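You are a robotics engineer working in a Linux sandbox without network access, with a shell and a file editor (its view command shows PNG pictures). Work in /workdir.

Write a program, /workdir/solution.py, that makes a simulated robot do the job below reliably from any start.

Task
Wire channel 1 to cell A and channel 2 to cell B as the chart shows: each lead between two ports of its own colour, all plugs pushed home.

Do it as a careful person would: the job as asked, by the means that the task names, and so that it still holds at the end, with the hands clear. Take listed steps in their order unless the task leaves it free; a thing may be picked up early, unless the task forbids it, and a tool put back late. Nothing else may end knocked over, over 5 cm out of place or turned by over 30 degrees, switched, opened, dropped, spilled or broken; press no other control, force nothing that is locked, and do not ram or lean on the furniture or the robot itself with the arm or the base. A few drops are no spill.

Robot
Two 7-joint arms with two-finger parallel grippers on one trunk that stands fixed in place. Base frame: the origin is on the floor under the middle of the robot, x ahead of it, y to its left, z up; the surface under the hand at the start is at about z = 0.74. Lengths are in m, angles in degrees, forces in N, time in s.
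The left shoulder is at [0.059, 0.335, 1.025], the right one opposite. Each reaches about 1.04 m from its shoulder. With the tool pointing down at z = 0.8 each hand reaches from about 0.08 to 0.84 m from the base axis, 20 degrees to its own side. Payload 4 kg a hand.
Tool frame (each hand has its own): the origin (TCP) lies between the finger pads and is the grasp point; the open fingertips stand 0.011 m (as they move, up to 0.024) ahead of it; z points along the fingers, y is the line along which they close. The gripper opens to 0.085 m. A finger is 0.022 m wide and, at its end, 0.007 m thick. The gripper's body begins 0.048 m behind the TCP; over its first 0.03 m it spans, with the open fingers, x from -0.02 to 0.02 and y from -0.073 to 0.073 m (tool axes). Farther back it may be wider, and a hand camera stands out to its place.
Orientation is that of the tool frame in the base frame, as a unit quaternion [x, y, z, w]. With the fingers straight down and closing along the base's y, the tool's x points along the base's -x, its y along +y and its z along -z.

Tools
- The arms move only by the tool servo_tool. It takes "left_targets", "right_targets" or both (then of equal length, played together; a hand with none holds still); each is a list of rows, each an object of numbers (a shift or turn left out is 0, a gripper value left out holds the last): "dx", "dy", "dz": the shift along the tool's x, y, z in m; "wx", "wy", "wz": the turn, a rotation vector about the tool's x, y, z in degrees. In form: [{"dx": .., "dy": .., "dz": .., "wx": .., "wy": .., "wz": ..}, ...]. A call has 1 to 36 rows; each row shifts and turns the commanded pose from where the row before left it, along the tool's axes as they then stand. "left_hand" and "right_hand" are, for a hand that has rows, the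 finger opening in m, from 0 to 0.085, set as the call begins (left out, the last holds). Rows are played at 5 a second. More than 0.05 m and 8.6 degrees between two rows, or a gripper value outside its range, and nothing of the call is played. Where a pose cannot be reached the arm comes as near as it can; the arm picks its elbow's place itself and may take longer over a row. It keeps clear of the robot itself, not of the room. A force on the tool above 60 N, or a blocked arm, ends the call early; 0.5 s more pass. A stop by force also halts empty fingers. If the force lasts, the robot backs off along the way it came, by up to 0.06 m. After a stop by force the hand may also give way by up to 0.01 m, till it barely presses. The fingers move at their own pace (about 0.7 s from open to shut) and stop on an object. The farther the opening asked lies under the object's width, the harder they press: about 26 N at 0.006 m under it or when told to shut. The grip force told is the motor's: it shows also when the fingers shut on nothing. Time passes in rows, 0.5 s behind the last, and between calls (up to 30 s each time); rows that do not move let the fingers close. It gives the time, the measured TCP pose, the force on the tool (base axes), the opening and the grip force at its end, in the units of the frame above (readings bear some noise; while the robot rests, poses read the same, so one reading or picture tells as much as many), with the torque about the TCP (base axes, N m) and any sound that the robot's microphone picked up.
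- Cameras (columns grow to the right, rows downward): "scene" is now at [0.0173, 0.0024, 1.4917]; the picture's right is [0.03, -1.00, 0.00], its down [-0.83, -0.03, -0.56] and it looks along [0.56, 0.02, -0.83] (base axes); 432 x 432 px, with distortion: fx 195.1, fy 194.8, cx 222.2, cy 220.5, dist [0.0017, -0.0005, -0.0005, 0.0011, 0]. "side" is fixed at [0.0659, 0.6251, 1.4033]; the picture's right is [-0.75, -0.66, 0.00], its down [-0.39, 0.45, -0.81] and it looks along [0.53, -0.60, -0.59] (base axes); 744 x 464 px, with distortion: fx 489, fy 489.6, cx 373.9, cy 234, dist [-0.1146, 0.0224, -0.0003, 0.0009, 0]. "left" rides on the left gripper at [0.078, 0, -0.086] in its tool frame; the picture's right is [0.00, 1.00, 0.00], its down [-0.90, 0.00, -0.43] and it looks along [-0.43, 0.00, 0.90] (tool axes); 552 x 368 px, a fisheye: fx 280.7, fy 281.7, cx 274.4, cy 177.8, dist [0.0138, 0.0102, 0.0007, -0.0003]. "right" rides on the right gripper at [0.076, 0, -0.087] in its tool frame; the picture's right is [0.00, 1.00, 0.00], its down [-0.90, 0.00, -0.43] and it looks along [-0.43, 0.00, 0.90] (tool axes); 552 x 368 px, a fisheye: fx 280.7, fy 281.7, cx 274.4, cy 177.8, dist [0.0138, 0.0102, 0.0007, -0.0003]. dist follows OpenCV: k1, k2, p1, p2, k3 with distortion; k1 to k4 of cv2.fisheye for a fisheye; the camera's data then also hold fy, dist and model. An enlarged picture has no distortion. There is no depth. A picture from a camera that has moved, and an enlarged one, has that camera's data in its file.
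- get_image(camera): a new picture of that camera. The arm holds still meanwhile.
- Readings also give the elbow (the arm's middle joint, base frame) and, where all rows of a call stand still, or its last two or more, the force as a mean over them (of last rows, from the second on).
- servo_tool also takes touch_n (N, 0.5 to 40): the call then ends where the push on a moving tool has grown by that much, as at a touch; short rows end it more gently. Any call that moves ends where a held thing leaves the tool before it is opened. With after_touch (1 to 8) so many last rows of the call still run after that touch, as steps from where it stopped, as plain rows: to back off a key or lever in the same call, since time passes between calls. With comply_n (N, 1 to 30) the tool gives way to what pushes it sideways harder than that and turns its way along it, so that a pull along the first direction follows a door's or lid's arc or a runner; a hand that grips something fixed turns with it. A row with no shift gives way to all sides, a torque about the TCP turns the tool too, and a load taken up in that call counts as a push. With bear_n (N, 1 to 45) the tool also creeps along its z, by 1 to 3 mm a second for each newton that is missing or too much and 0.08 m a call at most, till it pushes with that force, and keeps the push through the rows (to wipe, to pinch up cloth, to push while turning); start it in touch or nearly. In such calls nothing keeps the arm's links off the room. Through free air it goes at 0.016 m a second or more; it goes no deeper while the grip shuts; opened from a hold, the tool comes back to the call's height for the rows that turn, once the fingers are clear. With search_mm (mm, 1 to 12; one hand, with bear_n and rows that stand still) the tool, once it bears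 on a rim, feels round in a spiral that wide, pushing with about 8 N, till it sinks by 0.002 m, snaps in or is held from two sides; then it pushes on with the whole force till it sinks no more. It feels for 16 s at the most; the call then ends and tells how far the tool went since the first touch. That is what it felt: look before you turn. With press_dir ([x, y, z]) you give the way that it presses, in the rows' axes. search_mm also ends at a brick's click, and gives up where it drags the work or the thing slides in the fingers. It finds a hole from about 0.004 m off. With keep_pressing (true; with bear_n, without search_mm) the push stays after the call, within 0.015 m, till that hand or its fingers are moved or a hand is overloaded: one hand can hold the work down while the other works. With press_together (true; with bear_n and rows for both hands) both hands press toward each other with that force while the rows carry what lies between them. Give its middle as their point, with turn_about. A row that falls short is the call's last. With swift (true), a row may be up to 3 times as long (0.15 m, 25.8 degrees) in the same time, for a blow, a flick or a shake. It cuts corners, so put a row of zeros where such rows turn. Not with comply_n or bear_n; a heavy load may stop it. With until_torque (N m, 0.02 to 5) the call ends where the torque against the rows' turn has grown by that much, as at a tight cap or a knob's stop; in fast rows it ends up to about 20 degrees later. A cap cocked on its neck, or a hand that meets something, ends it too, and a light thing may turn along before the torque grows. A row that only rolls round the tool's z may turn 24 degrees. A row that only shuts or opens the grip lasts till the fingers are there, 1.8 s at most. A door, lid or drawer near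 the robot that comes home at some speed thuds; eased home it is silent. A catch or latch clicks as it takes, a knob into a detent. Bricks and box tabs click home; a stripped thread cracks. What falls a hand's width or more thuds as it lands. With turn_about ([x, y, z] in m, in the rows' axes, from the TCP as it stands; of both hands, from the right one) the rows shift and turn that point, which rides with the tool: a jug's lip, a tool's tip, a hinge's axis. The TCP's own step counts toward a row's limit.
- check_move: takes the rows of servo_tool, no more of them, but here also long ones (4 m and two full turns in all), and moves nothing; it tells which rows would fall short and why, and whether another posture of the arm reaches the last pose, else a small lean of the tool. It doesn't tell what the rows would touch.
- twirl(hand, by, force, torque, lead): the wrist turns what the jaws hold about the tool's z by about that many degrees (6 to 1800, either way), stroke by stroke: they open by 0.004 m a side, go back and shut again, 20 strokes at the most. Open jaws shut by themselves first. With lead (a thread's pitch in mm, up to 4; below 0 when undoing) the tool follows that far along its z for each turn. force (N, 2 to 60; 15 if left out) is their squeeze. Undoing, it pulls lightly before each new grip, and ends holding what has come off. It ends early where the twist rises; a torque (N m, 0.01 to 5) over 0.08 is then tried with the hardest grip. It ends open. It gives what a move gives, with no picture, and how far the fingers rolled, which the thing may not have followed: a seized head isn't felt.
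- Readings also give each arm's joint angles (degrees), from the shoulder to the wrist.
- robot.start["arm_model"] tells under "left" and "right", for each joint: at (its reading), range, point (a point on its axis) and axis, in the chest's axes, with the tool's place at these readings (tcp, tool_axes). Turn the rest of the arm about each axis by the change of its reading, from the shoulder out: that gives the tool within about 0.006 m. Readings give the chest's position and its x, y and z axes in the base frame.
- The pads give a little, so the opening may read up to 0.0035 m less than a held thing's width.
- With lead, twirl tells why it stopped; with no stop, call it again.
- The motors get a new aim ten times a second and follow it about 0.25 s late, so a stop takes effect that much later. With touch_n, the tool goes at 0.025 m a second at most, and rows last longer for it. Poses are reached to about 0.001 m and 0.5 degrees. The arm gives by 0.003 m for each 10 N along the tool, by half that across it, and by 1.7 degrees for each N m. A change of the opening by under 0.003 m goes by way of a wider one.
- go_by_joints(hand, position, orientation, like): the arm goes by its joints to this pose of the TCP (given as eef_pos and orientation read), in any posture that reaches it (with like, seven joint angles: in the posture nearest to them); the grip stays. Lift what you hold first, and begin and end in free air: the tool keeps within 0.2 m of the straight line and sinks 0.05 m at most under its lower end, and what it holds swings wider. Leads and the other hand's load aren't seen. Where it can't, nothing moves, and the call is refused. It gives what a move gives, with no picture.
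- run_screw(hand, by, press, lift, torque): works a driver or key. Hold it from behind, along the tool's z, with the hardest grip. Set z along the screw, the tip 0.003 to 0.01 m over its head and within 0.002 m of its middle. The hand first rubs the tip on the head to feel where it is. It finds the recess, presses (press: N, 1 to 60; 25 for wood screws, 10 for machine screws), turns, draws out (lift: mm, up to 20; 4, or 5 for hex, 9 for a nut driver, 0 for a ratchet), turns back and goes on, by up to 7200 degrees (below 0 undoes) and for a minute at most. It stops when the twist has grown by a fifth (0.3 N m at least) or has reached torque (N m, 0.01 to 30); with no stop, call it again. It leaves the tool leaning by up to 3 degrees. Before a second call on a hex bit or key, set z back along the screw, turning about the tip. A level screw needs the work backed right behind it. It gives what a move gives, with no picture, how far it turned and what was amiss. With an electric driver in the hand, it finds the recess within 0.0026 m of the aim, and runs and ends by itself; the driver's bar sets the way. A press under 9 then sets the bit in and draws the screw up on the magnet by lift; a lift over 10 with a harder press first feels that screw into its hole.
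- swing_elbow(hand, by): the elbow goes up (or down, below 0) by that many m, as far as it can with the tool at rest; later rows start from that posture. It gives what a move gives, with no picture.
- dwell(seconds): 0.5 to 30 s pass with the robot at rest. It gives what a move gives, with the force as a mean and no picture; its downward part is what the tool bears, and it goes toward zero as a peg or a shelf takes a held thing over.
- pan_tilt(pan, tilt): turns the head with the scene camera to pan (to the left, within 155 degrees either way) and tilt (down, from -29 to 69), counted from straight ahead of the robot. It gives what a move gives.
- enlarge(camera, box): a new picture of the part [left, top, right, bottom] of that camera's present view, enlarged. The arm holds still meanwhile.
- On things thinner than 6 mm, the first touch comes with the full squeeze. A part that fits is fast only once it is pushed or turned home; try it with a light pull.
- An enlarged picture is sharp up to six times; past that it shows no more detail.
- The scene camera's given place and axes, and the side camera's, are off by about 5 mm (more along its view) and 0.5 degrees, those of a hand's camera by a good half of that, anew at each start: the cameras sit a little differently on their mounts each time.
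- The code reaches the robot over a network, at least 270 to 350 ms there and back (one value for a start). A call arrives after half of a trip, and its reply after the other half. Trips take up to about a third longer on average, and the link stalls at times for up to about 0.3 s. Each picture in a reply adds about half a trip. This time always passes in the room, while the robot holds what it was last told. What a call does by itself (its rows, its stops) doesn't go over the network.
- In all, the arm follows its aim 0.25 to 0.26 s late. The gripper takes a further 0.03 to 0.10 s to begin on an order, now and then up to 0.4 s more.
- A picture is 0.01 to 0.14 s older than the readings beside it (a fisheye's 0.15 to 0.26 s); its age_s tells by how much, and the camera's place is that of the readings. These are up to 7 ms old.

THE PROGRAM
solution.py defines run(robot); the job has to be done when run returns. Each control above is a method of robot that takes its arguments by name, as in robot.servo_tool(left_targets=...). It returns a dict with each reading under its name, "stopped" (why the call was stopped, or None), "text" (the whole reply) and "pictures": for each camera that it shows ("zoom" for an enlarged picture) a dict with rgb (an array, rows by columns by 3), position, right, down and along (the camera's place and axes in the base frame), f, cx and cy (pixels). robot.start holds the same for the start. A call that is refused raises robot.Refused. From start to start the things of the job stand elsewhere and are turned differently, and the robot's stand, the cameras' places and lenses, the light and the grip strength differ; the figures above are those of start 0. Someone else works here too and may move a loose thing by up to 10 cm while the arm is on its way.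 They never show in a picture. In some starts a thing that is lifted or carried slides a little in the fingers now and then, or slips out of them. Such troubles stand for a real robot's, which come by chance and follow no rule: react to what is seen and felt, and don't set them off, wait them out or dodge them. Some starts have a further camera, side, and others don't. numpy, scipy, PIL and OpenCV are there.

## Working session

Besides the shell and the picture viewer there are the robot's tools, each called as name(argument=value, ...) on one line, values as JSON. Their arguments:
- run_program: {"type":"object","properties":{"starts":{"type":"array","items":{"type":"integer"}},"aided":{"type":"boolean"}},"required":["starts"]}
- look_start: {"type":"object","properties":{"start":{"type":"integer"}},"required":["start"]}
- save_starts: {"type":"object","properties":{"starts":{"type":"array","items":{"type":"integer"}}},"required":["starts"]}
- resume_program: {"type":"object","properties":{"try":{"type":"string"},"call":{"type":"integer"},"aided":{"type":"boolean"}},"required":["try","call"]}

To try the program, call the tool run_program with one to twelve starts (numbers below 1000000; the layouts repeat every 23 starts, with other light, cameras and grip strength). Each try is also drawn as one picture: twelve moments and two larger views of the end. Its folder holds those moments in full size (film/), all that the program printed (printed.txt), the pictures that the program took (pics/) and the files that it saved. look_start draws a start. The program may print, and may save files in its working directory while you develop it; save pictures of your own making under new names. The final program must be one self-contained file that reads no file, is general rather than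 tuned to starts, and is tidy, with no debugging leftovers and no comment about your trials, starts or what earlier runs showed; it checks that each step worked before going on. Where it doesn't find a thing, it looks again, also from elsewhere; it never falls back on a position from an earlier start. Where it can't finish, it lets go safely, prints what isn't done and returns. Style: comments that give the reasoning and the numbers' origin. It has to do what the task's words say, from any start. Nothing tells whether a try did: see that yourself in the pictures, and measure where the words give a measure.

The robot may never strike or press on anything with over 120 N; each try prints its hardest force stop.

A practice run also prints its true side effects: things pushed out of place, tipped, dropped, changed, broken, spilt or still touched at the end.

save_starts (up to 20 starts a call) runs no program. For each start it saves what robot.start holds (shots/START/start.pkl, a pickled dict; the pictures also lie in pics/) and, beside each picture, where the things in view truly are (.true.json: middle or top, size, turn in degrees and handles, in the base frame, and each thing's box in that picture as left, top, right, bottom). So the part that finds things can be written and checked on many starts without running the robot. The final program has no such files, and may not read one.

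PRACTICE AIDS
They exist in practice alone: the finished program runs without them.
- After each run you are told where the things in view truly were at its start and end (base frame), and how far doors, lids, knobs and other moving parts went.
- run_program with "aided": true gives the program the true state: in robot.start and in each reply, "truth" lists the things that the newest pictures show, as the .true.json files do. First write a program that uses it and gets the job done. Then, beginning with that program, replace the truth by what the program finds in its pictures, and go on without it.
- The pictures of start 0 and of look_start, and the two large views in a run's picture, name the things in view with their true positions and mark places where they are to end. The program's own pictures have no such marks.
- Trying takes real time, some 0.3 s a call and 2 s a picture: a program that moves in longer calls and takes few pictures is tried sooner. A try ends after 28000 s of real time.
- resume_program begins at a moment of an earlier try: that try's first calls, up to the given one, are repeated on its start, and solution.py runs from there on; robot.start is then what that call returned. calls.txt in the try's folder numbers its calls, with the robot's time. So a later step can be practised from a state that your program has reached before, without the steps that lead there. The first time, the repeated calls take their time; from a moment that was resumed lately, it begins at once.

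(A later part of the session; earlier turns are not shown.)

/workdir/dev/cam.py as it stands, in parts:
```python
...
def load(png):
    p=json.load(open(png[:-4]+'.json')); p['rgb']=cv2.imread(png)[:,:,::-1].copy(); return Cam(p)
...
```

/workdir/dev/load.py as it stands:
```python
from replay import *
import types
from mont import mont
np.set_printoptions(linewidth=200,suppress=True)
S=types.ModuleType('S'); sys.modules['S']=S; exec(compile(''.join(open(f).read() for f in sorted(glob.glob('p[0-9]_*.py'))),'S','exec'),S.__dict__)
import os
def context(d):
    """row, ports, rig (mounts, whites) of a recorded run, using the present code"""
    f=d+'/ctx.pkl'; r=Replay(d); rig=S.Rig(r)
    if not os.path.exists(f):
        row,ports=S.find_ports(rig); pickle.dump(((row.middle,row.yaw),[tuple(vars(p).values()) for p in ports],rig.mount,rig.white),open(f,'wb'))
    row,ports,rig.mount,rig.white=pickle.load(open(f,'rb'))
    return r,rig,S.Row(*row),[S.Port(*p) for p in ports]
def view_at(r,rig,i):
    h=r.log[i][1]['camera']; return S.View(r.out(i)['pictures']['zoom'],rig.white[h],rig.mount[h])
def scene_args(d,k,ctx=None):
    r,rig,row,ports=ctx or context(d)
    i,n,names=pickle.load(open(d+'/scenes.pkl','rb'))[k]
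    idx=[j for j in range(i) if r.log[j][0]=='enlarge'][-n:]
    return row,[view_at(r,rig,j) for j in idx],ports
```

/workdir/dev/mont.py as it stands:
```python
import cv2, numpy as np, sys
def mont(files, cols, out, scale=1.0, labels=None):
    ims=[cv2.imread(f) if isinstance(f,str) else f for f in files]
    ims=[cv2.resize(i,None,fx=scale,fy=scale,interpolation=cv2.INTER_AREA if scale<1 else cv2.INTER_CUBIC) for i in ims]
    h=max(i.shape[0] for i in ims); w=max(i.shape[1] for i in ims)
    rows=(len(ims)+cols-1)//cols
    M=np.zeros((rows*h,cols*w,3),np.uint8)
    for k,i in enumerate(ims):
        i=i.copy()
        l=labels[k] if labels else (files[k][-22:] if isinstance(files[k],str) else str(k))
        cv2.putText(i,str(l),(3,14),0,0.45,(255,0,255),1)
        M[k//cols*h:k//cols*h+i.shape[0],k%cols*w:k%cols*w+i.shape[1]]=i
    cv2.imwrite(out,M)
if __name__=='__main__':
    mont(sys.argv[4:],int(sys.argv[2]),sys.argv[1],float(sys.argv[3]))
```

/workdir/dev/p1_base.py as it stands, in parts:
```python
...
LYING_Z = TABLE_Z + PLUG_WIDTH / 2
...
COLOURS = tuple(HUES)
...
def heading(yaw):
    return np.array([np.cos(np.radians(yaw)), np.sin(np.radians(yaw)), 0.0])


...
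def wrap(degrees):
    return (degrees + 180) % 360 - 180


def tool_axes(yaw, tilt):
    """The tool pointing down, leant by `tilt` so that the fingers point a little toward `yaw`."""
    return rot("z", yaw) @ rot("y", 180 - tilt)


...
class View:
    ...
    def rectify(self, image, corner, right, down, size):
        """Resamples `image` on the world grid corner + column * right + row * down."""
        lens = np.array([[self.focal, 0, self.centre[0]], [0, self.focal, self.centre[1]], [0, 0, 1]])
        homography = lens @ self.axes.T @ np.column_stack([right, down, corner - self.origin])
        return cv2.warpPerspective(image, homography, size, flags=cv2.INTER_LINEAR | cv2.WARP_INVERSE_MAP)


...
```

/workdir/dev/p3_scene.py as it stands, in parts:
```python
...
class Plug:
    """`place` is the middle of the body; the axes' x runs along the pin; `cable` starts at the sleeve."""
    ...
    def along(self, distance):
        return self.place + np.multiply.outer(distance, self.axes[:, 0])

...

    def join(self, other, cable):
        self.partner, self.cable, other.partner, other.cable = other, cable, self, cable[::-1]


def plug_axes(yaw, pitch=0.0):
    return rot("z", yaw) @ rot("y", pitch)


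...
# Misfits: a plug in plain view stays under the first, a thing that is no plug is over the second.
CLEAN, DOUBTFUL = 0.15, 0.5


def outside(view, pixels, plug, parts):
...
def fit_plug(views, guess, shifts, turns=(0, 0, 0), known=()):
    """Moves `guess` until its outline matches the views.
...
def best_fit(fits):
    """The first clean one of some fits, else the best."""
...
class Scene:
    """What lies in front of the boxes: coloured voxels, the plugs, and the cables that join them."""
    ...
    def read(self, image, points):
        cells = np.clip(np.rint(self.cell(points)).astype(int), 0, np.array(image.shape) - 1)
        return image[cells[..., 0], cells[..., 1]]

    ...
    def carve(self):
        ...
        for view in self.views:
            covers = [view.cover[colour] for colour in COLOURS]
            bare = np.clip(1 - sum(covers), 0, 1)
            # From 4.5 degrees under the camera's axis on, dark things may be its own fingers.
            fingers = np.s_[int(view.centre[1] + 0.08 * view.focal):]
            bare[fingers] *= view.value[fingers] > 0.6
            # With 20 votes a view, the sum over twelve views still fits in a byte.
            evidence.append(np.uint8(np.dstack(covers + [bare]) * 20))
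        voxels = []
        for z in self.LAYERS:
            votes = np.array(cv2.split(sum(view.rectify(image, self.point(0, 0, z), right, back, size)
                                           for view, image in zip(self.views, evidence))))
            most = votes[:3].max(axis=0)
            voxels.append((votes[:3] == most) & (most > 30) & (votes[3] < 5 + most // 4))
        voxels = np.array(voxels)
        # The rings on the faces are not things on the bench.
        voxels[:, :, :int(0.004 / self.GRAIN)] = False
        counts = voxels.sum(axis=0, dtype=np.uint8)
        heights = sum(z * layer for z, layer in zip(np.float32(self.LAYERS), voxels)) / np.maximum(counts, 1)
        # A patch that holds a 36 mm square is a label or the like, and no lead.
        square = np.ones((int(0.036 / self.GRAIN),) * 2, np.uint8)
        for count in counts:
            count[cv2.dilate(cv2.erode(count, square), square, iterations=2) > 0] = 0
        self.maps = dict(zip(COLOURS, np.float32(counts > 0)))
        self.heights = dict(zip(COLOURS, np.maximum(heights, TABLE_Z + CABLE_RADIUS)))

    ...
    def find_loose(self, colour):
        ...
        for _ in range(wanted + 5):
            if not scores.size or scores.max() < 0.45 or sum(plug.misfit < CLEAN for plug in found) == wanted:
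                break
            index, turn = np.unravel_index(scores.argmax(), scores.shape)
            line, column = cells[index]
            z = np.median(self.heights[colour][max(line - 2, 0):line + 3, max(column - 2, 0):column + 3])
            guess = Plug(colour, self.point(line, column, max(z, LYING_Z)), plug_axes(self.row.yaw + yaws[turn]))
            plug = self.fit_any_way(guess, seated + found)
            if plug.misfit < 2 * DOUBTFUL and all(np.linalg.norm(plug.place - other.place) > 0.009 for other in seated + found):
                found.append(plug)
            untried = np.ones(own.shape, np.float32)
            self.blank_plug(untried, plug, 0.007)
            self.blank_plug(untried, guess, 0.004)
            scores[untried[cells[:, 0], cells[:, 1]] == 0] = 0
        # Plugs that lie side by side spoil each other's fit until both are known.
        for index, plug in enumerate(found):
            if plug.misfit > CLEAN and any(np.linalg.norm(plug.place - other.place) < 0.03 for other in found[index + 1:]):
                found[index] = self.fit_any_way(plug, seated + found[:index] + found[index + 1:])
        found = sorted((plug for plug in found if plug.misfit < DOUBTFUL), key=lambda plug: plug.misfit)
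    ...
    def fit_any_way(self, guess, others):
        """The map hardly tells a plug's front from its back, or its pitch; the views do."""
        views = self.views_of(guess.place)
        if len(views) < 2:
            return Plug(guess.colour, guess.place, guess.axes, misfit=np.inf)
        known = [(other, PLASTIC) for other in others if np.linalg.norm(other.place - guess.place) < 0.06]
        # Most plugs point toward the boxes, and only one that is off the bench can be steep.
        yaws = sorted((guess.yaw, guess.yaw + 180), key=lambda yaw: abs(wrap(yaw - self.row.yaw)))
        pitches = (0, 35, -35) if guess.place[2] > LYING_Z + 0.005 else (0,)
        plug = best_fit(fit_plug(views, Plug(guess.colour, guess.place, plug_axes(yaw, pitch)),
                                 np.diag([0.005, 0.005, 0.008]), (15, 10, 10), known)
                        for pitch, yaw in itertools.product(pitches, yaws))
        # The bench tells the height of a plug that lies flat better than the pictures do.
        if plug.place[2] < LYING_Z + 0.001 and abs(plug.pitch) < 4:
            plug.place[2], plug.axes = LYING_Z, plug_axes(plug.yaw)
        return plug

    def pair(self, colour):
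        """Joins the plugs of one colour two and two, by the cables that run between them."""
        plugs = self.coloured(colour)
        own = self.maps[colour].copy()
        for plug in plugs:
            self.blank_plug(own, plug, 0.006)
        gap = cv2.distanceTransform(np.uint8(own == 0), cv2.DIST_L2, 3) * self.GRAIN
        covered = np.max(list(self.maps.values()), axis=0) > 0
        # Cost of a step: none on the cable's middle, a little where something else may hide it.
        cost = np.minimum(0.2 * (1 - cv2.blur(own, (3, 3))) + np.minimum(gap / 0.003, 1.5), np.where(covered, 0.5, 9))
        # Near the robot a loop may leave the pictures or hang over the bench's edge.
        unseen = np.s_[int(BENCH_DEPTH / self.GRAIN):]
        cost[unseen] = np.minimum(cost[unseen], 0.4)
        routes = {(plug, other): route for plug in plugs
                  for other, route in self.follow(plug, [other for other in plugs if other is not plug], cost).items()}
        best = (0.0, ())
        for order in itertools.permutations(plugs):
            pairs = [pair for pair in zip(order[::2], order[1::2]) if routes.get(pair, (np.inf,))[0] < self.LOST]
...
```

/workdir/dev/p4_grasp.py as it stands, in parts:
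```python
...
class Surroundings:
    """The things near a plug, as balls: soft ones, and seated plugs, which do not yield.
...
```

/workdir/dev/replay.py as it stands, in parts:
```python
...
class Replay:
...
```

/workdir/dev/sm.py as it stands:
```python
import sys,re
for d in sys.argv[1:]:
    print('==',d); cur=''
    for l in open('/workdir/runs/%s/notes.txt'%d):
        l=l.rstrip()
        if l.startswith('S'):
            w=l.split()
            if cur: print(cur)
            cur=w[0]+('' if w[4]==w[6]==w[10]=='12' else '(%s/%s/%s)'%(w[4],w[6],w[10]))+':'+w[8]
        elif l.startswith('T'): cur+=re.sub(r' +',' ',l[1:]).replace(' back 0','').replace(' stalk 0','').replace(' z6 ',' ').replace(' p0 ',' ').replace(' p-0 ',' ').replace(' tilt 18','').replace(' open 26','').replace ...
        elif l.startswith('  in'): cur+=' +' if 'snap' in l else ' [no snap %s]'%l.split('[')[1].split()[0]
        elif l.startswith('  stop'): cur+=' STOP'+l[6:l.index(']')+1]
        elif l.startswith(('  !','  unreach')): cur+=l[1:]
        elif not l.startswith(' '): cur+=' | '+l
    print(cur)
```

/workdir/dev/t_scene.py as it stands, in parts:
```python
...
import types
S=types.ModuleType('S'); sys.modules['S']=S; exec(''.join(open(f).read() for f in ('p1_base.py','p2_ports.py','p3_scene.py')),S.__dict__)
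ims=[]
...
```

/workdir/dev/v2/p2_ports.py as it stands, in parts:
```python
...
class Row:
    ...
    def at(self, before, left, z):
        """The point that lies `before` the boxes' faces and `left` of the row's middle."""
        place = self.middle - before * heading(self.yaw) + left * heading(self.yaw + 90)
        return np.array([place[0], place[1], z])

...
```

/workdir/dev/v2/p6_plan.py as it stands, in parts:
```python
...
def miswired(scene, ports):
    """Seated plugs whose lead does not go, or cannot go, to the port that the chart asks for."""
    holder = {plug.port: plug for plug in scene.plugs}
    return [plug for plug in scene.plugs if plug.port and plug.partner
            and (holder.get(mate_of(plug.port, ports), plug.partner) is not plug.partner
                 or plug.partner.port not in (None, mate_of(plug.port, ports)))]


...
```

View /workdir/dev/m.png

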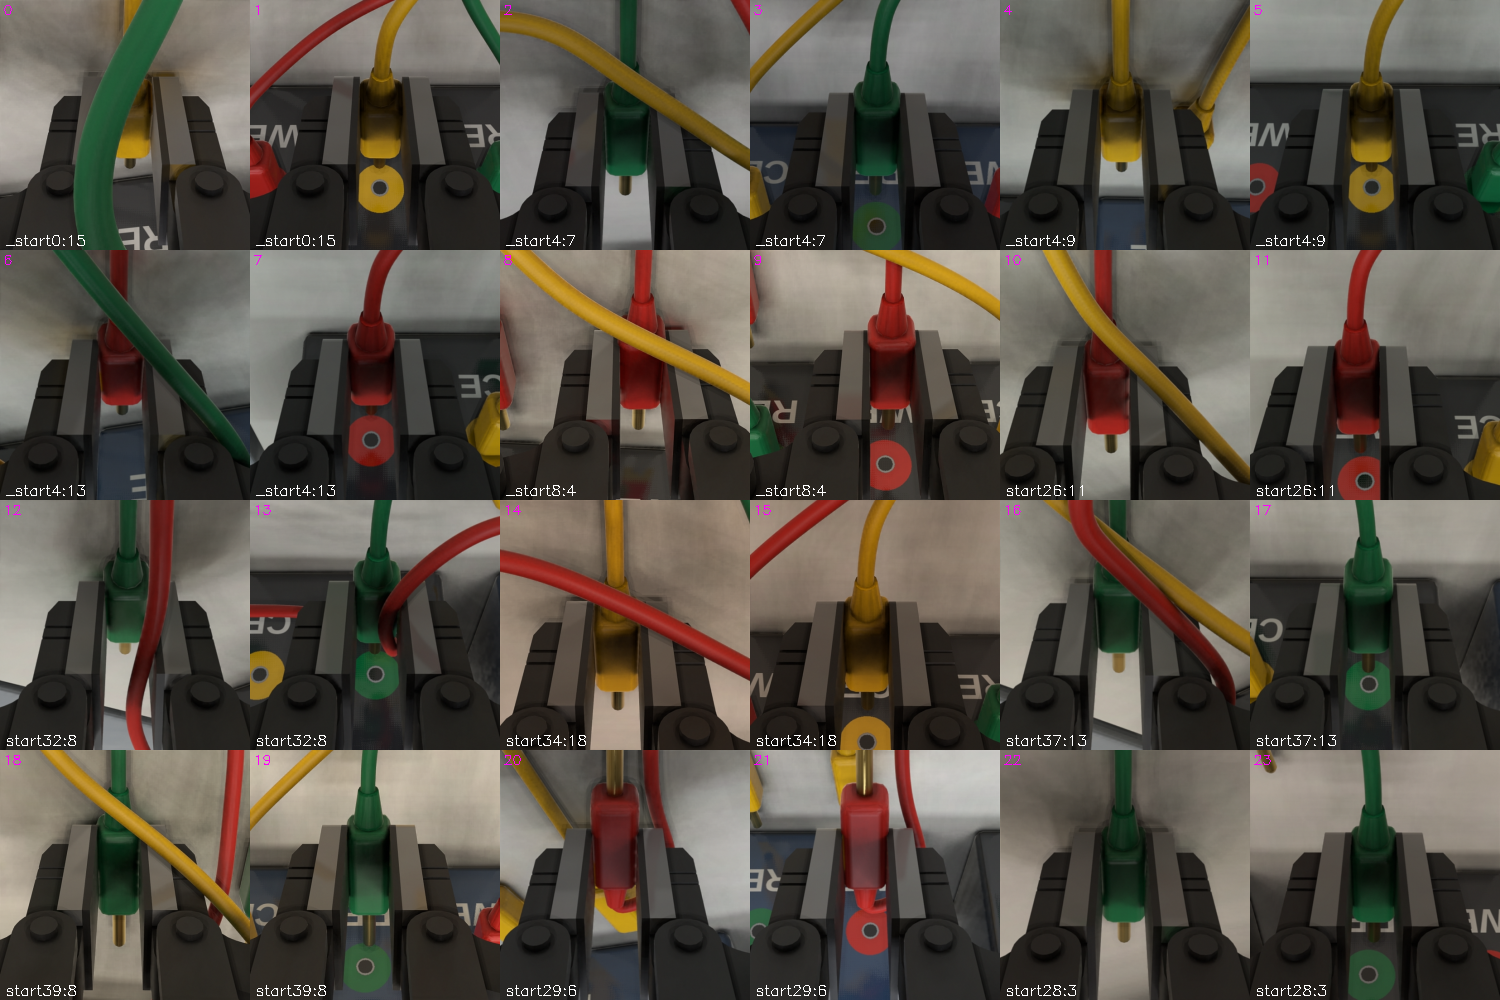

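```bash
cd /workdir/dev; python3 sm.py 012_start34 012_start38 012_start42 012_start26 | grep -v PUSH | cut -c1-190 | sed 's/the fingers //; s/ yaw / y/g; s/ shift / sh /; s/ left / L /; s/ right / R /'
```

```text
== 012_start34
S0:0 green ch1 L 107 239 y-2 c1/0 +
S1:1 green cell A L 96 273 y59 c0/0 +
S2:2 red cell A L 115 151 y22 c5/4 tilt 28 open 17 +
S3:3 red ch1 L 32 134 y-2 c0/0 +
S4:4 yellow sh R 140 -93 y-8 to 90 -123 y0 c-9/0
S5:4 green ch2 R 152 -192 y-15 c1/0 +
S6:5 green cell B R 147 -236 y-71 c0/0 +
S7:6 red cell B R 54 -53 z7 y-8 p-2 c5/1 tilt 20 open 20 +
S8:7 red ch2 R 102 1 z8 y51 p5 c0/0 tilt 13 +
S9:8 yellow ch1 L 96 32 y3 c4/0 +
S10:9 yellow cell A L 38 81 y10 c13/13 open 17 entry [-13. 20.] back 12 ! met something on the way in
S11:9 yellow cell A L 38 81 y10 c8/8 open 20 entry [-13. 12.] ! met something on the way in STOP [-3.1  2.8  2.2]
S12:9 yellow sh L 36 81 y12 to 90 61 y25 c16/5 tilt 0 open 18 entry [-65. 0.] stalk 40
S13:9 yellow sh L 77 92 y40 to 90 62 y0 c14/4 tilt 0 open 18 entry [-50. -0.] stalk 25
S14:9 yellow sh L 69 96 z7 y32 to 90 56 y0 c15/5 tilt 8 open 18 entry [-40. 0.] stalk 15
S15:9 yellow sh L 67 101 y38 to 90 61 y0 c17/6 tilt 0 open 18 entry [-85. -0.] stalk 60
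S16:9 yellow sh L 79 85 y19 to 90 55 y0 c15/5 tilt 0 open 18 entry [-45. -0.] stalk 20
S17:9 yellow cell A L 71 71 y12 c14/14 open 17 entry [-13. -0.] back 30 +
S18:10 yellow cell B R 90 -122 y1 c1/0 +
S19:11 yellow ch2 R 80 -24 y55 c3/3 entry [-3. 12.] +
S33:12 | gaps [-0.1, 0.1, -0.4, -0.2, 0.8, 1.4, 0.4, 0.3, 0.6, -0.1, 1.3, -0.2] | All twelve plugs are home.
== 012_start38
S0:0 red sh L 51 162 y-9 to 75 152 y-0 c-5/0
S1:0 yellow ch2 R 32 -114 y14 c0/0 +
S2:1 yellow cell B R 21 -155 y16 c1/1 tilt 28 +
S3:2 green ch1 L 111 229 y-29 c1/0 +
S4:3 green cell A L 75 255 y49 c0/0 +
S5:4 red ch1 L 62 121 y0 c0/0 +
S6:5 red cell A L 35 164 y3 c3/3 tilt 28 +
S7:6 green cell B R 150 -186 y-1 p4 c9/7 tilt 14 open 17 entry [ -4. -12.] +
S8:7 green ch2 R 87 -97 y41 c3/3 entry [-3. 12.] +
S9:8 yellow sh R 39 -6 y6 to 165 -76 y-0 c-3/0
S10:8 yellow sh L 53 34 y-1 to 75 34 y-0 c9/0
S11:8 yellow ch1 L 159 -82 y-42 c8/0 back 20 +
S12:9 yellow sh L 26 42 z19 y-10 to 90 22 y-0 c16/5 tilt 0 open 18 entry [-75. 0.] stalk 50 STOP [ 2.9 -0.1  0. ]
S13:9 yellow sh L 22 53 z23 y-2 to 90 23 y-0 c19/7 tilt 8 open 18 entry [-95. -0.] stalk 70 STOP [ 2.4 -0.1 -0.2]
S14:9 yellow sh L 22 68 z25 y7 to 105 38 y-0 c23/9 tilt 0 open 18 entry [-105. 0.] stalk 80 STOP [ 2.6 -0.6 -0.4]
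S15:9 yellow sh L 24 51 z21 y-3 to 90 21 y-0 c23/10 tilt 0 open 18 entry [-85. 0.] stalk 60 STOP [ 3.2 -1.1  0. ]
S16:9 yellow sh L 33 20 z12 y-32 to 90 20 y-0 c22/10 tilt 0 open 18 entry [-40. -28.] stalk 15 ! did not close on the cable
S17:9 unreachable -64 24 red cell B R 118 -52 y-7 c31/0 +
S18:10 red ch2 R 112 -27 y58 c0/0 +
S19:11 unreachable -64 23 yellow sh R 18 14 z25 y-61 to 75 14 y-0 c36/25 tilt 0 open 11 entry [-105. -12.] stalk 80 STOP [2.2 0.7 0. ]
S20:11 yellow sh L 32 3 z5 y-40 to 75 3 y-0 c17/7 tilt 0 open 18 entry [-55. -12.] stalk 30 ! did not close on the cable
S21:11 unreachable -68 21 yellow sh R 39 5 y-63 to 75 5 y-0 c21/11 tilt 0 open 11 entry [-105. -0.] stalk 80 STOP [2.  2.3 0.5] STOP [ 5.3  2.8 -2. ]
S22:11 yellow sh R 37 -0 z5 y-41 to 75 -0 y-0 c17/7 tilt 0 open 18 entry [-65. -12.] stalk 40 ! did not close on the cable
S23:11 yellow sh L 38 2 z5 y-50 to 75 2 y-0 c17/7 tilt 0 open 18 entry [-55. -12.] stalk 30 ! did not close on the cable
S24:11 unreachable -79 28 yellow sh R 55 3 y-79 to 75 3 y11 c29/18 tilt 0 open 11 entry [-100. 0.] stalk 75 STOP [2.2 1.7 0.6] STOP [-0.1 -1.   0.3]
S25:11 yellow sh R 33 -7 z5 y-32 to 75 -7 y-0 c18/8 tilt 8 open 18 entry [-50. 0.] stalk 25
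S26:11 yellow cell A L 78 -31 y-36 c0/0 back 27 +
S36:12 | gaps [0.3, 0.5, 0.2, 0.2, -0.5, 0.1, -0.2, -0.3, 0.2, -0.3, 0.8, -0.5] | All twelve plugs are home.
== 012_start42
S0:0 red sh L 132 154 y29 to 165 204 y-0 c-5/0
S1:0 red sh L 108 119 y23 to 75 119 y-0 c-12/0
S2:0 yellow ch1 L 118 13 y1 c1/0 +
S3:1 yellow cell A L 73 92 y3 c0/0 +
S4:2 green sh L 104 247 y10 to 75 177 y-0 c-9/0
S5:2 green sh L 76 180 z8 y3 to 105 200 y25 c16/4 tilt 0 open 18 entry [-60. 0.] stalk 35
S6:2 green ch1 L 102 198 y22 c3/1 entry [-8. -0.] back 25 +
S7:3 green cell A L 121 275 y53 c0/0 +
S8:4 red ch1 L 67 141 z7 y29 p8 c3/3 tilt 10 open 17 +
S9:5 red cell A L 150 219 y60 c0/0 +
S10:6 red ch2 L 69 117 z22 y-17 p34 c2/1 tilt 6 entry [-1. 1.] back 13 ! did not close on the plug alone
S11:6 red ch2 R 62 113 y3 c5/4 entry [-0. 37.] [no snap 13.5] +
S12:7 red cell B R 161 -76 y-87 c0/0 STOP [0.3 3.1 0.5] ! the lead is caught
S14:6 red cell B R 84 -159 y-13 c5/3 +
S15:7 red sh L 88 78 z31 y91 to 150 38 y1 c18/6 tilt 0 open 18 entry [-80. -0.] stalk 55 STOP [ 1.  -3.6 -0.2]
S16:7 yellow cell B R 39 -150 y-2 c26/0 +
S17:8 red sh R 97 -130 z29 y-98 to 105 -110 y-8 c13/2 tilt 0 open 18 entry [-30. 0.] stalk 5 ! did not close on the cable
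S18(12/11/12):8
S19(12/11/12):8 red sh L 103 67 z16 y93 to 135 17 y3 c16/4 tilt 0 open 18 entry [-55. 0.] stalk 30 STOP [ 0.3 -2.2  0. ]
S20:8 red ch2 L 96 -17 z17 y90 p36 c0/0 entry [-2. -0.] +
S21:9 yellow ch2 R 36 -112 y25 c0/0 +
S22:10 green ch2 R 98 -248 y24 c1/0 back 15 +
S23:11 green cell B R 73 -277 y-49 c0/0 +
S28:12 | gaps [0.6, 0.7, 0.4, 0.1, -0.6, 0.0, 0.2, 0.2, 0.3, -0.4, 0.8, -0.0] | All twelve plugs are home.
== 012_start26
S0:0 green ch1 L 100 228 y4 c1/0 +
S1:1 green cell A L 95 265 y57 c0/0 +
S2:2 red cell A L 64 167 y14 c2/2 open 17 +
S3:3 red ch1 L 32 124 y3 c0/0 +
S4:4 yellow ch2 R 131 -131 y9 c1/0 +
S5:5 yellow cell B R 72 -203 y-35 c0/0 +
S6:6 red sh R 117 -81 z7 y2 p2 to 75 -151 y0 c-8/0 tilt 16
S7:6 green ch2 R 41 -266 y10 c2/1 tilt 28 +
S8:7 green sh R 45 -282 z8 y-49 to 75 -282 y0 c15/5 tilt 8 open 11 entry [-35. 0.] stalk 10
S9:7 green cell B R 83 -305 y-52 c0/0 +
S10:8 red ch2 R 112 -35 z8 y13 p4 c2/1 tilt 14 open 17 +
S11:9 red cell B R 74 -152 y-28 c3/3 entry [ -3. -20.] back 14 +
S13:9 yellow ch1 L 87 -14 z7 y77 p2 c9/1 tilt 8 entry [0. 0.] +
S14:10 yellow cell A L 129 80 y80 c0/0 back 11 +
S15:11 yellow sh R 38 -71 z29 y40 to 105 -111 y0 c19/7 tilt 8 open 18 entry [-95. 0.] stalk 70 STOP [1.8 0.7 0.6] STOP [ 3.9  0.2 -1.2]
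S16:11 yellow ch2 R 61 -104 z16 y1 p24 c0/0 tilt 6 entry [-1. -1.] +
S24:12 | gaps [0.4, 0.7, 0.0, 0.2, 2.0, 2.3, 0.3, 0.2, 0.4, -0.3, 0.6, -0.4] | All twelve plugs are home.
```

```bash
cd /workdir/dev; python3 - <<'E'
import cv2
from mont import mont
L=[('38',k) for k in (8,9,10,11,12,16,19,26)]+[('42',k) for k in (10,12,14,17)]+[('26',k) for k in (11,13,15)]
ims=[]
for s,k in L:
    im=cv2.imread('../runs/012_start%s/scene%02d.png'%(s,k))[:250,90:690].copy(); cv2.putText(im,'%s:%d'%(s,k),(5,240),0,0.7,(0,0,0),1); ims.append(cv2.resize(im,None,fx=0.85,fy=0.85,interpolation=cv2.INTER_AREA))
mont(ims,3,'m.png',1)
E
```

```text
(no output)
```

View /workdir/dev/m.png

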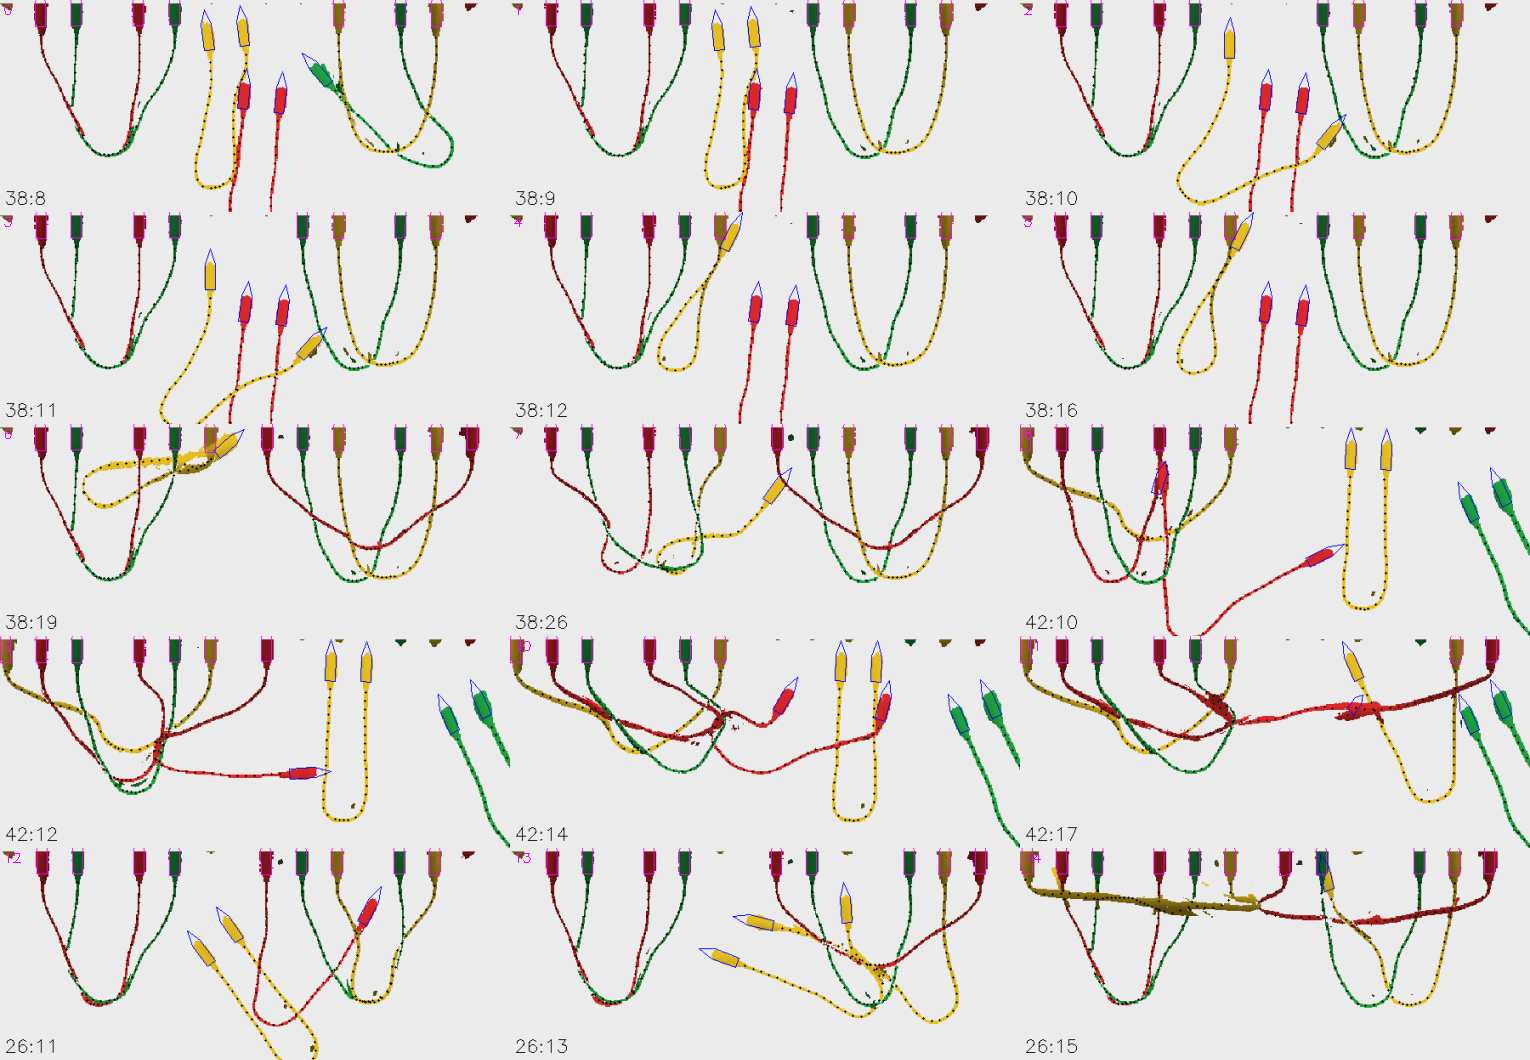

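```bash
cd /workdir/dev; export OMP_NUM_THREADS=1 OPENBLAS_NUM_THREADS=1; cat > ed.py <<'E'
def sub(f, a, b):
    s=open(f).read(); assert s.count(a)==1, (f,a,s.count(a)); open(f,'w').write(s.replace(a,b))
E
cat > t17.py <<'E'
from load import *
ims=[]
for a in sys.argv[2:]:
    d,k=a.split(':'); sc=S.Scene(*scene_args('../runs/'+d,int(k)))
    H=np.max([sc.heights[c]*(sc.maps[c]>0) for c in S.COLOURS],axis=0)
    im=cv2.applyColorMap(np.uint8(np.clip((H-0.74)/0.06,0,1)*255),cv2.COLORMAP_TURBO); im[H==0]=235
    ims.append(im[:170,120:-120].copy())
cv2.imwrite(sys.argv[1],np.vstack(ims))
E
L="012_start32:8 012_start38:16 012_start42:10 012_start26:11 011_start12:16"
python3 t17.py h0.png $L
python3 - <<'E'
from ed import sub
sub('p3_scene.py','''        voxels = []
        for z in self.LAYERS:''','''        support = []
        for z in self.LAYERS:''')
sub('p3_scene.py','''            voxels.append((votes[:3] == most) & (most > 30) & (votes[3] < 5 + most // 4))
        voxels = np.array(voxels)
''','''            support.append(most * ((votes[:3] == most) & (most > 30) & (votes[3] < 5 + most // 4)))
        # Above and below a real thing there are ghosts, which fewer views agree on.
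        voxels = support > np.uint8(0.8 * np.max(support, axis=0))
''')
sub('p3_scene.py','''        # Most plugs point toward the boxes, and only one that is off the bench can be steep.
        yaws = sorted((guess.yaw, guess.yaw + 180), key=lambda yaw: abs(wrap(yaw - self.row.yaw)))
        pitches = (0, 35, -35) if guess.place[2] > LYING_Z + 0.005 else (0,)
        plug = best_fit(fit_plug(views, Plug(guess.colour, guess.place, plug_axes(yaw, pitch)),
                                 np.diag([0.005, 0.005, 0.008]), (15, 10, 10), known)
                        for pitch, yaw in itertools.product(pitches, yaws))
''','''
        def fit_both_ways(pitch):
            fits = [fit_plug(views, Plug(guess.colour, guess.place, plug_axes(guess.yaw + turn, pitch)),
                             np.diag([0.005, 0.005, 0.008]), (15, 10, 10), known) for turn in (0, 180)]
            if DEBUG is not None: DEBUG.append(fits)
            return min(fits, key=lambda fit: fit.misfit)

        # Only a plug that is off the bench can be steep.
        plug = best_fit(map(fit_both_ways, (0, 35, -35) if guess.place[2] > LYING_Z + 0.005 else (0,)))
''')
sub('p3_scene.py','CLEAN, DOUBTFUL = 0.15, 0.5\n','CLEAN, DOUBTFUL = 0.15, 0.5\nDEBUG = None\n')
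E
python3 t17.py h1.png $L; python3 -c "
import cv2,numpy as np
cv2.imwrite('m.png',cv2.resize(np.hstack([cv2.imread('h0.png'),cv2.imread('h1.png')]),None,fx=1.5,fy=1.3,interpolation=cv2.INTER_NEAREST))"
python3 - <<'E'
from load import *
S.DEBUG=[]
sc=S.Scene(*scene_args('../runs/012_start29',2))
print([(f[0].colour[0],round(f[0].yaw),round(f[0].misfit,2),round(f[1].misfit,2)) for f in S.DEBUG])
E
```

```text
[('r', -9, 0.08, 0.43), ('r', -9, 0.07, 0.44), ('r', -97, 0.2, 0.47), ('r', 84, 0.72, 0.38), ('r', -97, 0.17, 0.14), ('g', 11, 0.07, 0.46), ('g', 11, 0.07, 0.46), ('g', 8, 0.08, 0.47), ('g', 26, 0.1, 0.48), ('y', 0, 0.06, 0.21), ('y', 0, 0.05, 0.21), ('y', 3, 0.03, 0.19), ('y', 3, 0.05, 0.21)]
```

View /workdir/dev/m.png

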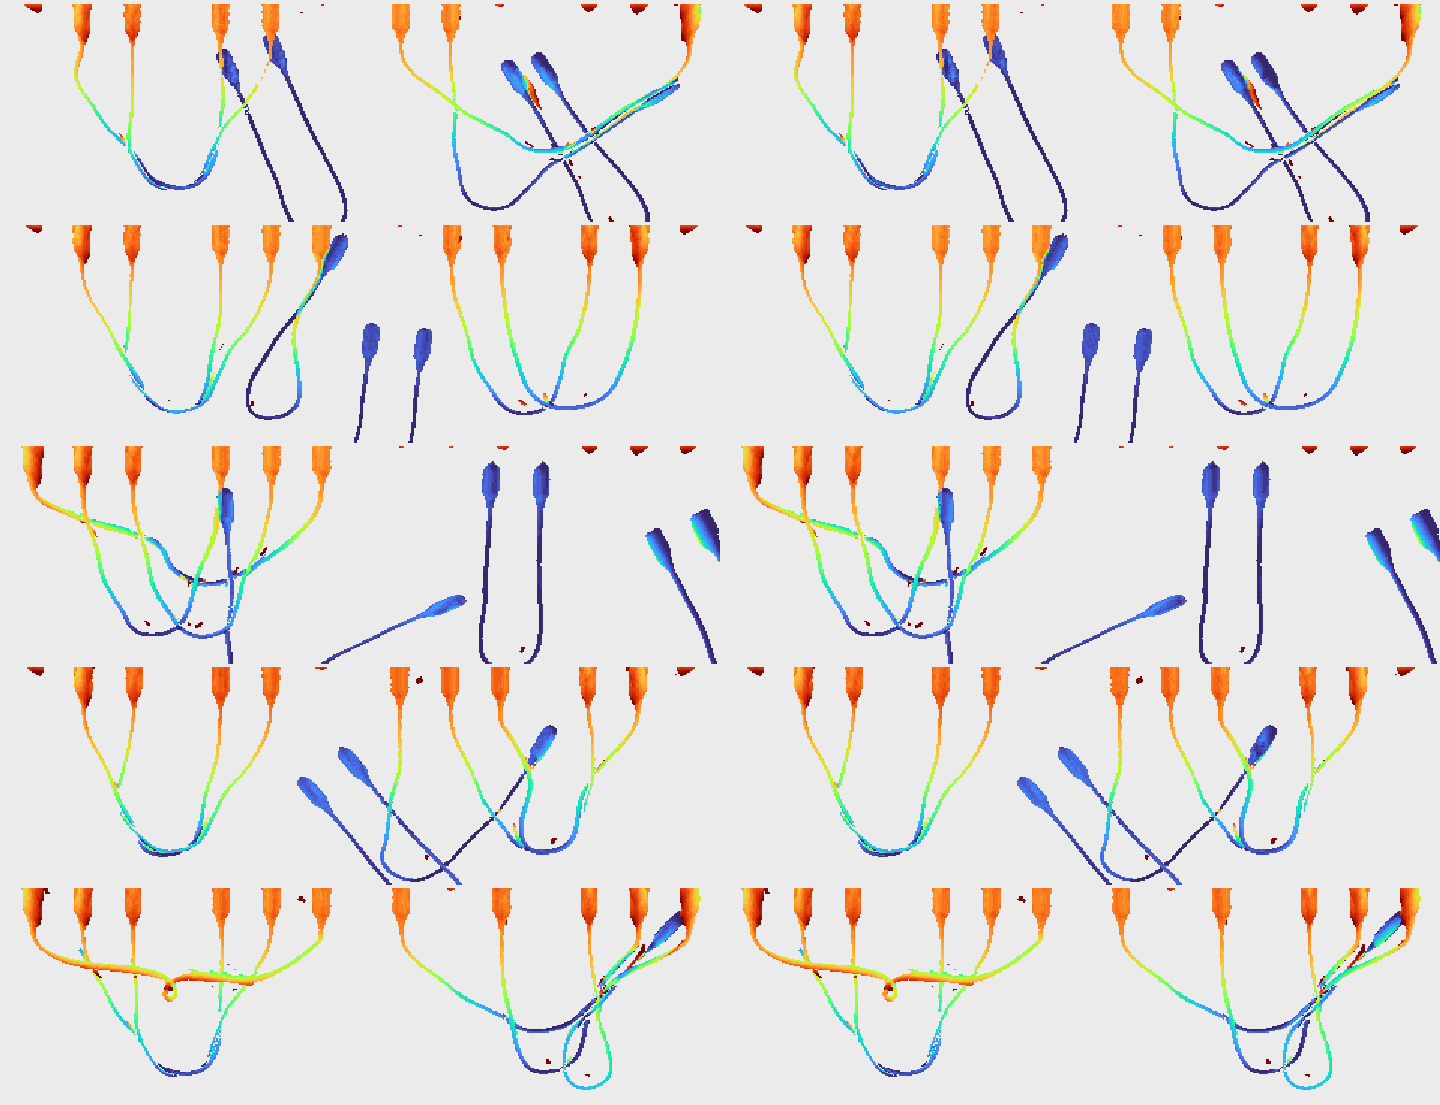

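```bash
cd /workdir/dev; export OMP_NUM_THREADS=1 OPENBLAS_NUM_THREADS=1
python3 - <<'E'
from ed import sub
sub('p3_scene.py','''            if plug.misfit < 2 * DOUBTFUL and all(np.linalg.norm(plug.place - other.place) > 0.009 for other in seated + found):
                found.append(plug)
''','''            # Two plugs cannot share their space: such fits are rivals for one plug, and the better stays.
            rivals = [other for other in found if plug.overlaps(other)]
            rest = [other for other in found if other not in rivals]
            if rivals:
                plug = self.fit_any_way(guess, seated + rest)
            if (plug.misfit < min([2 * DOUBTFUL] + [rival.misfit for rival in rivals])
                    and not any(map(plug.overlaps, seated + rest))):
                found = rest + [plug]
''')
sub('p3_scene.py','''    def join(self, other, cable):''','''    def overlaps(self, other):
        """Whether the bodies' middle lines come closer than two thirds of a body's width."""
        line = np.linspace(-0.012, 0.012, 7)
        return np.linalg.norm(self.along(line)[:, None] - other.along(line), axis=2).min() < 0.008

    def join(self, other, cable):''')
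sub('p3_scene.py','''        voxels = support > np.uint8(0.8 * np.max(support, axis=0))
''','''        most = np.max(support, axis=0)
        voxels = support > np.uint8(0.8 * most)
''')
sub('p3_scene.py','''        self.heights = dict(''','''        self.agreement = dict(zip(COLOURS, np.minimum(most / np.float32(60), 1)))
        self.heights = dict(''')
sub('p3_scene.py',"cost = np.minimum(0.2 * (1 - cv2.blur(own, (3, 3))) + np.minimum(gap / 0.003, 1.5), np.where(covered, 0.5, 9))",
"cost = 0.2 * (1 - cv2.blur(own * self.agreement[colour], (3, 3))) + np.minimum(gap / 0.003, 1.5)\n        cost = np.minimum(cost, np.where(covered, 0.5, 9))")
sub('p3_scene.py',"            if DEBUG is not None: DEBUG.append(fits)\n","")
sub('p3_scene.py',"DEBUG = None\n","")
E
cat > t18.py <<'E'
# detector against truth on recorded scenes
from load import *
for d in sys.argv[1:]:
    d='../runs/'+d; ctx=context(d); r=ctx[0]; scs=pickle.load(open(d+'/scenes.pkl','rb')); notes=open(d+'/notes.txt').read().split('\n')
    old={int(l.split()[0][1:]):l.split() for l in notes if l.startswith('S')}
    out=[]; n=0; t0=time.time()
    for k,(i,nv,_) in enumerate(scs):
        if old[k][8]=='12' and k and old[k-1][8]=='12': continue
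        sc=S.Scene(*scene_args(d,k,ctx)); n+=1
        T={}
        for j in range(i-9,i):
            for t in r.log[j][2].get('truth') or []:
                if 'plug' in t['name'] and not any(np.linalg.norm(np.array(t['centre'])-u['centre'])<0.004 for u in T.values()): T[len(T)]=t
        msg=[]
        for t in T.values():
            P=[p for p in sc.plugs if p.colour==t['name'].split()[0]]
            e=[np.linalg.norm(p.along(0.0045)-t['centre']) for p in P]; p=P[int(np.argmin(e))]
            dy=abs(S.wrap(p.yaw-t['turn']-90)) if 'turn' in t else abs(S.wrap(p.yaw-t['yaw']-90))
            if min(e)>0.006 or dy>20: msg.append('%s e%.0f y%.0f m%.2f'%(p.colour[0],min(e)*1e3,dy,p.misfit))
        sure=sum(p.misfit<0.5 for p in sc.plugs); seat=sum(p.port is not None for p in sc.plugs); pair=sum(p.partner is not None for p in sc.plugs)
        if (sure,seat,pair)!=(12,int(old[k][8]),12): msg.append('sure%d seat%d/%s pair%d'%(sure,seat,old[k][8],pair))
        if S.miswired(sc,ctx[3]): msg.append('MISWIRED')
        if msg: out.append((k,msg))
    print(d[-11:],n,'%.1fs'%((time.time()-t0)/n),out,flush=True)
E
python3 - <<'E'
from load import *
sc=S.Scene(*scene_args('../runs/012_start32',8)); p=[p for p in sc.plugs if p.colour=='green' and not p.port][0]
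b=S.Surroundings(sc,p).soft; b=b[np.linalg.norm(b[:,:2]-p.place[:2],axis=1)<0.03]
print(((b[:,:3]-p.place)@p.axes*1000).round().astype(int).tolist())
r=Replay('../runs/012_start32'); print([t for t in r.log[232][2]['truth'] if 'plug' in t['name']][0])
E
(python3 t18.py 012_start29 012_start26 012_start32 012_start33 012_start36 011_start12 011_start7 > a.txt 2>&1 &  python3 t18.py 012_start38 012_start42 012_start34 012_start37 012_start35 011_start0 011_start4 > b.txt 2>&1 &) ; sleep 500; cat a.txt b.txt
```

```text
[[28, 7, 35], [23, 5, 34], [18, 4, 33], [13, 3, 33], [8, 3, 32], [3, 2, 30], [-2, 3, 29], [-7, 4, 27], [-11, 4, 27], [-16, 5, 24], [-21, 6, 24], [-26, 6, 24]]
{'name': 'red banana plug', 'centre': [0.658, 0.012, 0.785], 'size': [0.012, 0.012, 0.057], 'yaw': -90.0, 'tilt': 90, 'foot_top_z': [0.779, 0.791]}
012_start29 41 4.6s [(4, ['r e39 y159 m0.23']), (5, ['r e38 y161 m0.25']), (8, ['r e22 y168 m0.25']), (9, ['r e22 y168 m0.25']), (10, ['r e17 y172 m0.15']), (11, ['r e21 y166 m0.39']), (23, ['r e3 y42 m0.43']), (24, ['r e6 y22 m0.32']), (26, ['r e3 y41 m0.44']), (27, ['r e6 y21 m0.28']), (28, ['r e3 y91 m0.32']), (29, ['r e5 y86 m0.24']), (30, ['r e3 y91 m0.29']), (31, ['r e4 y87 m0.22']), (32, ['r e3 y91 m0.30']), (33, ['r e2 y90 m0.29']), (34, ['r e8 y105 m0.33']), (35, ['r e4 y101 m0.20']), (36, ['r e2 y178 m0.21']), (37, ['r e3 y168 m0.28'])]
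012_start26 18 3.0s [(12, ['MISWIRED'])]
012_start32 15 3.5s []
012_start33 16 3.1s []
012_start36 18 2.9s []
011_start12 21 4.2s [(15, ['g e2 y30 m0.27'])]
012_start38 28 2.6s []
012_start42 25 4.2s [(10, ['r e15 y20 m0.24']), (13, ['MISWIRED']), (15, ['r e2 y150 m0.17']), (16, ['r e92 y135 m0.05']), (17, ['r e26 y153 minf', 'sure11 seat8/8 pair12']), (18, ['r e23 y156 minf', 'sure11 seat8/8 pair12']), (19, ['r e1 y170 m0.14'])]
012_start34 21 3.6s []
012_start37 15 3.2s []
012_start35 16 3.5s []
/011_start0 17 3.5s []
/011_start4 15 3.2s []
```

```bash
cd /workdir/dev; export OMP_NUM_THREADS=1 OPENBLAS_NUM_THREADS=1; python3 sm.py 012_start26 012_start42 | grep -E "^S1[23]:" | cut -c1-150; cat > t19.py <<'E'
from load import *
ims=[]
for a in sys.argv[1:]:
    d,k=a.split(':'); d='../runs/'+d; ctx=context(d); r=ctx[0]; i=pickle.load(open(d+'/scenes.pkl','rb'))[int(k)][0]
    args=scene_args(d,int(k),ctx); sc=S.Scene(*args); row=sc.row
    print(a,[(p.port.name[:3]+p.port.name[-3:], p.partner.port.name[-6:] if p.partner.port else 'loose') for p in S.miswired(sc,ctx[3])])
    ims.append(cv2.resize(cv2.imread(d+'/scene%02d.png'%int(k))[:250,90:690],None,fx=1.25,fy=1.25))
    v=args[1][2:4]; size=(750,312)
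    idx=[j for j in range(i) if r.log[j][0]=='enlarge'][-6:][2:4]
    j=idx[int(os.environ.get('H',1))]; v=view_at(r,ctx[1],j)
    g=0.0006; ims.append(v.rectify(r.out(j)['pictures']['zoom']['rgb'][...,::-1].copy(),row.at(-0.01,float(os.environ.get('L',0.15)),0.76),g*S.heading(row.yaw-90),-g*S.heading(row.yaw),size))
mont(ims,2,'m.png',1)
E
python3 t19.py 012_start26:12; cp m.png m2.png; H=0 L=0.3 python3 t19.py 012_start42:13; python3 -c "
import cv2,numpy as np
cv2.imwrite('m.png',np.vstack([cv2.imread('m2.png'),cv2.imread('m.png')]))"
```

```text
S12:10 yellow shift PUSH right 16 -116 z45 yaw 0 to 75 -116 yaw 0 c3/0
S13:9 yellow ch1 left 87 -14 z7 yaw 77 p2 c9/1 tilt 8 entry [0. 0.] +
S12:7 red cell B right 161 -76 yaw -87 c0/0 STOP [0.3 3.1 0.5] ! the lead is caught
S13:7 red shift PUSH right 14 -33 z45 yaw -0 to 75 -43 yaw -0 c3/0
012_start26:12 [('yell 2', 'loose'), ('yell B', 'loose')]
012_start42:13 [('redl A', 'nnel 2'), ('redl 1', 'loose'), ('redl 2', 'cell A')]
```

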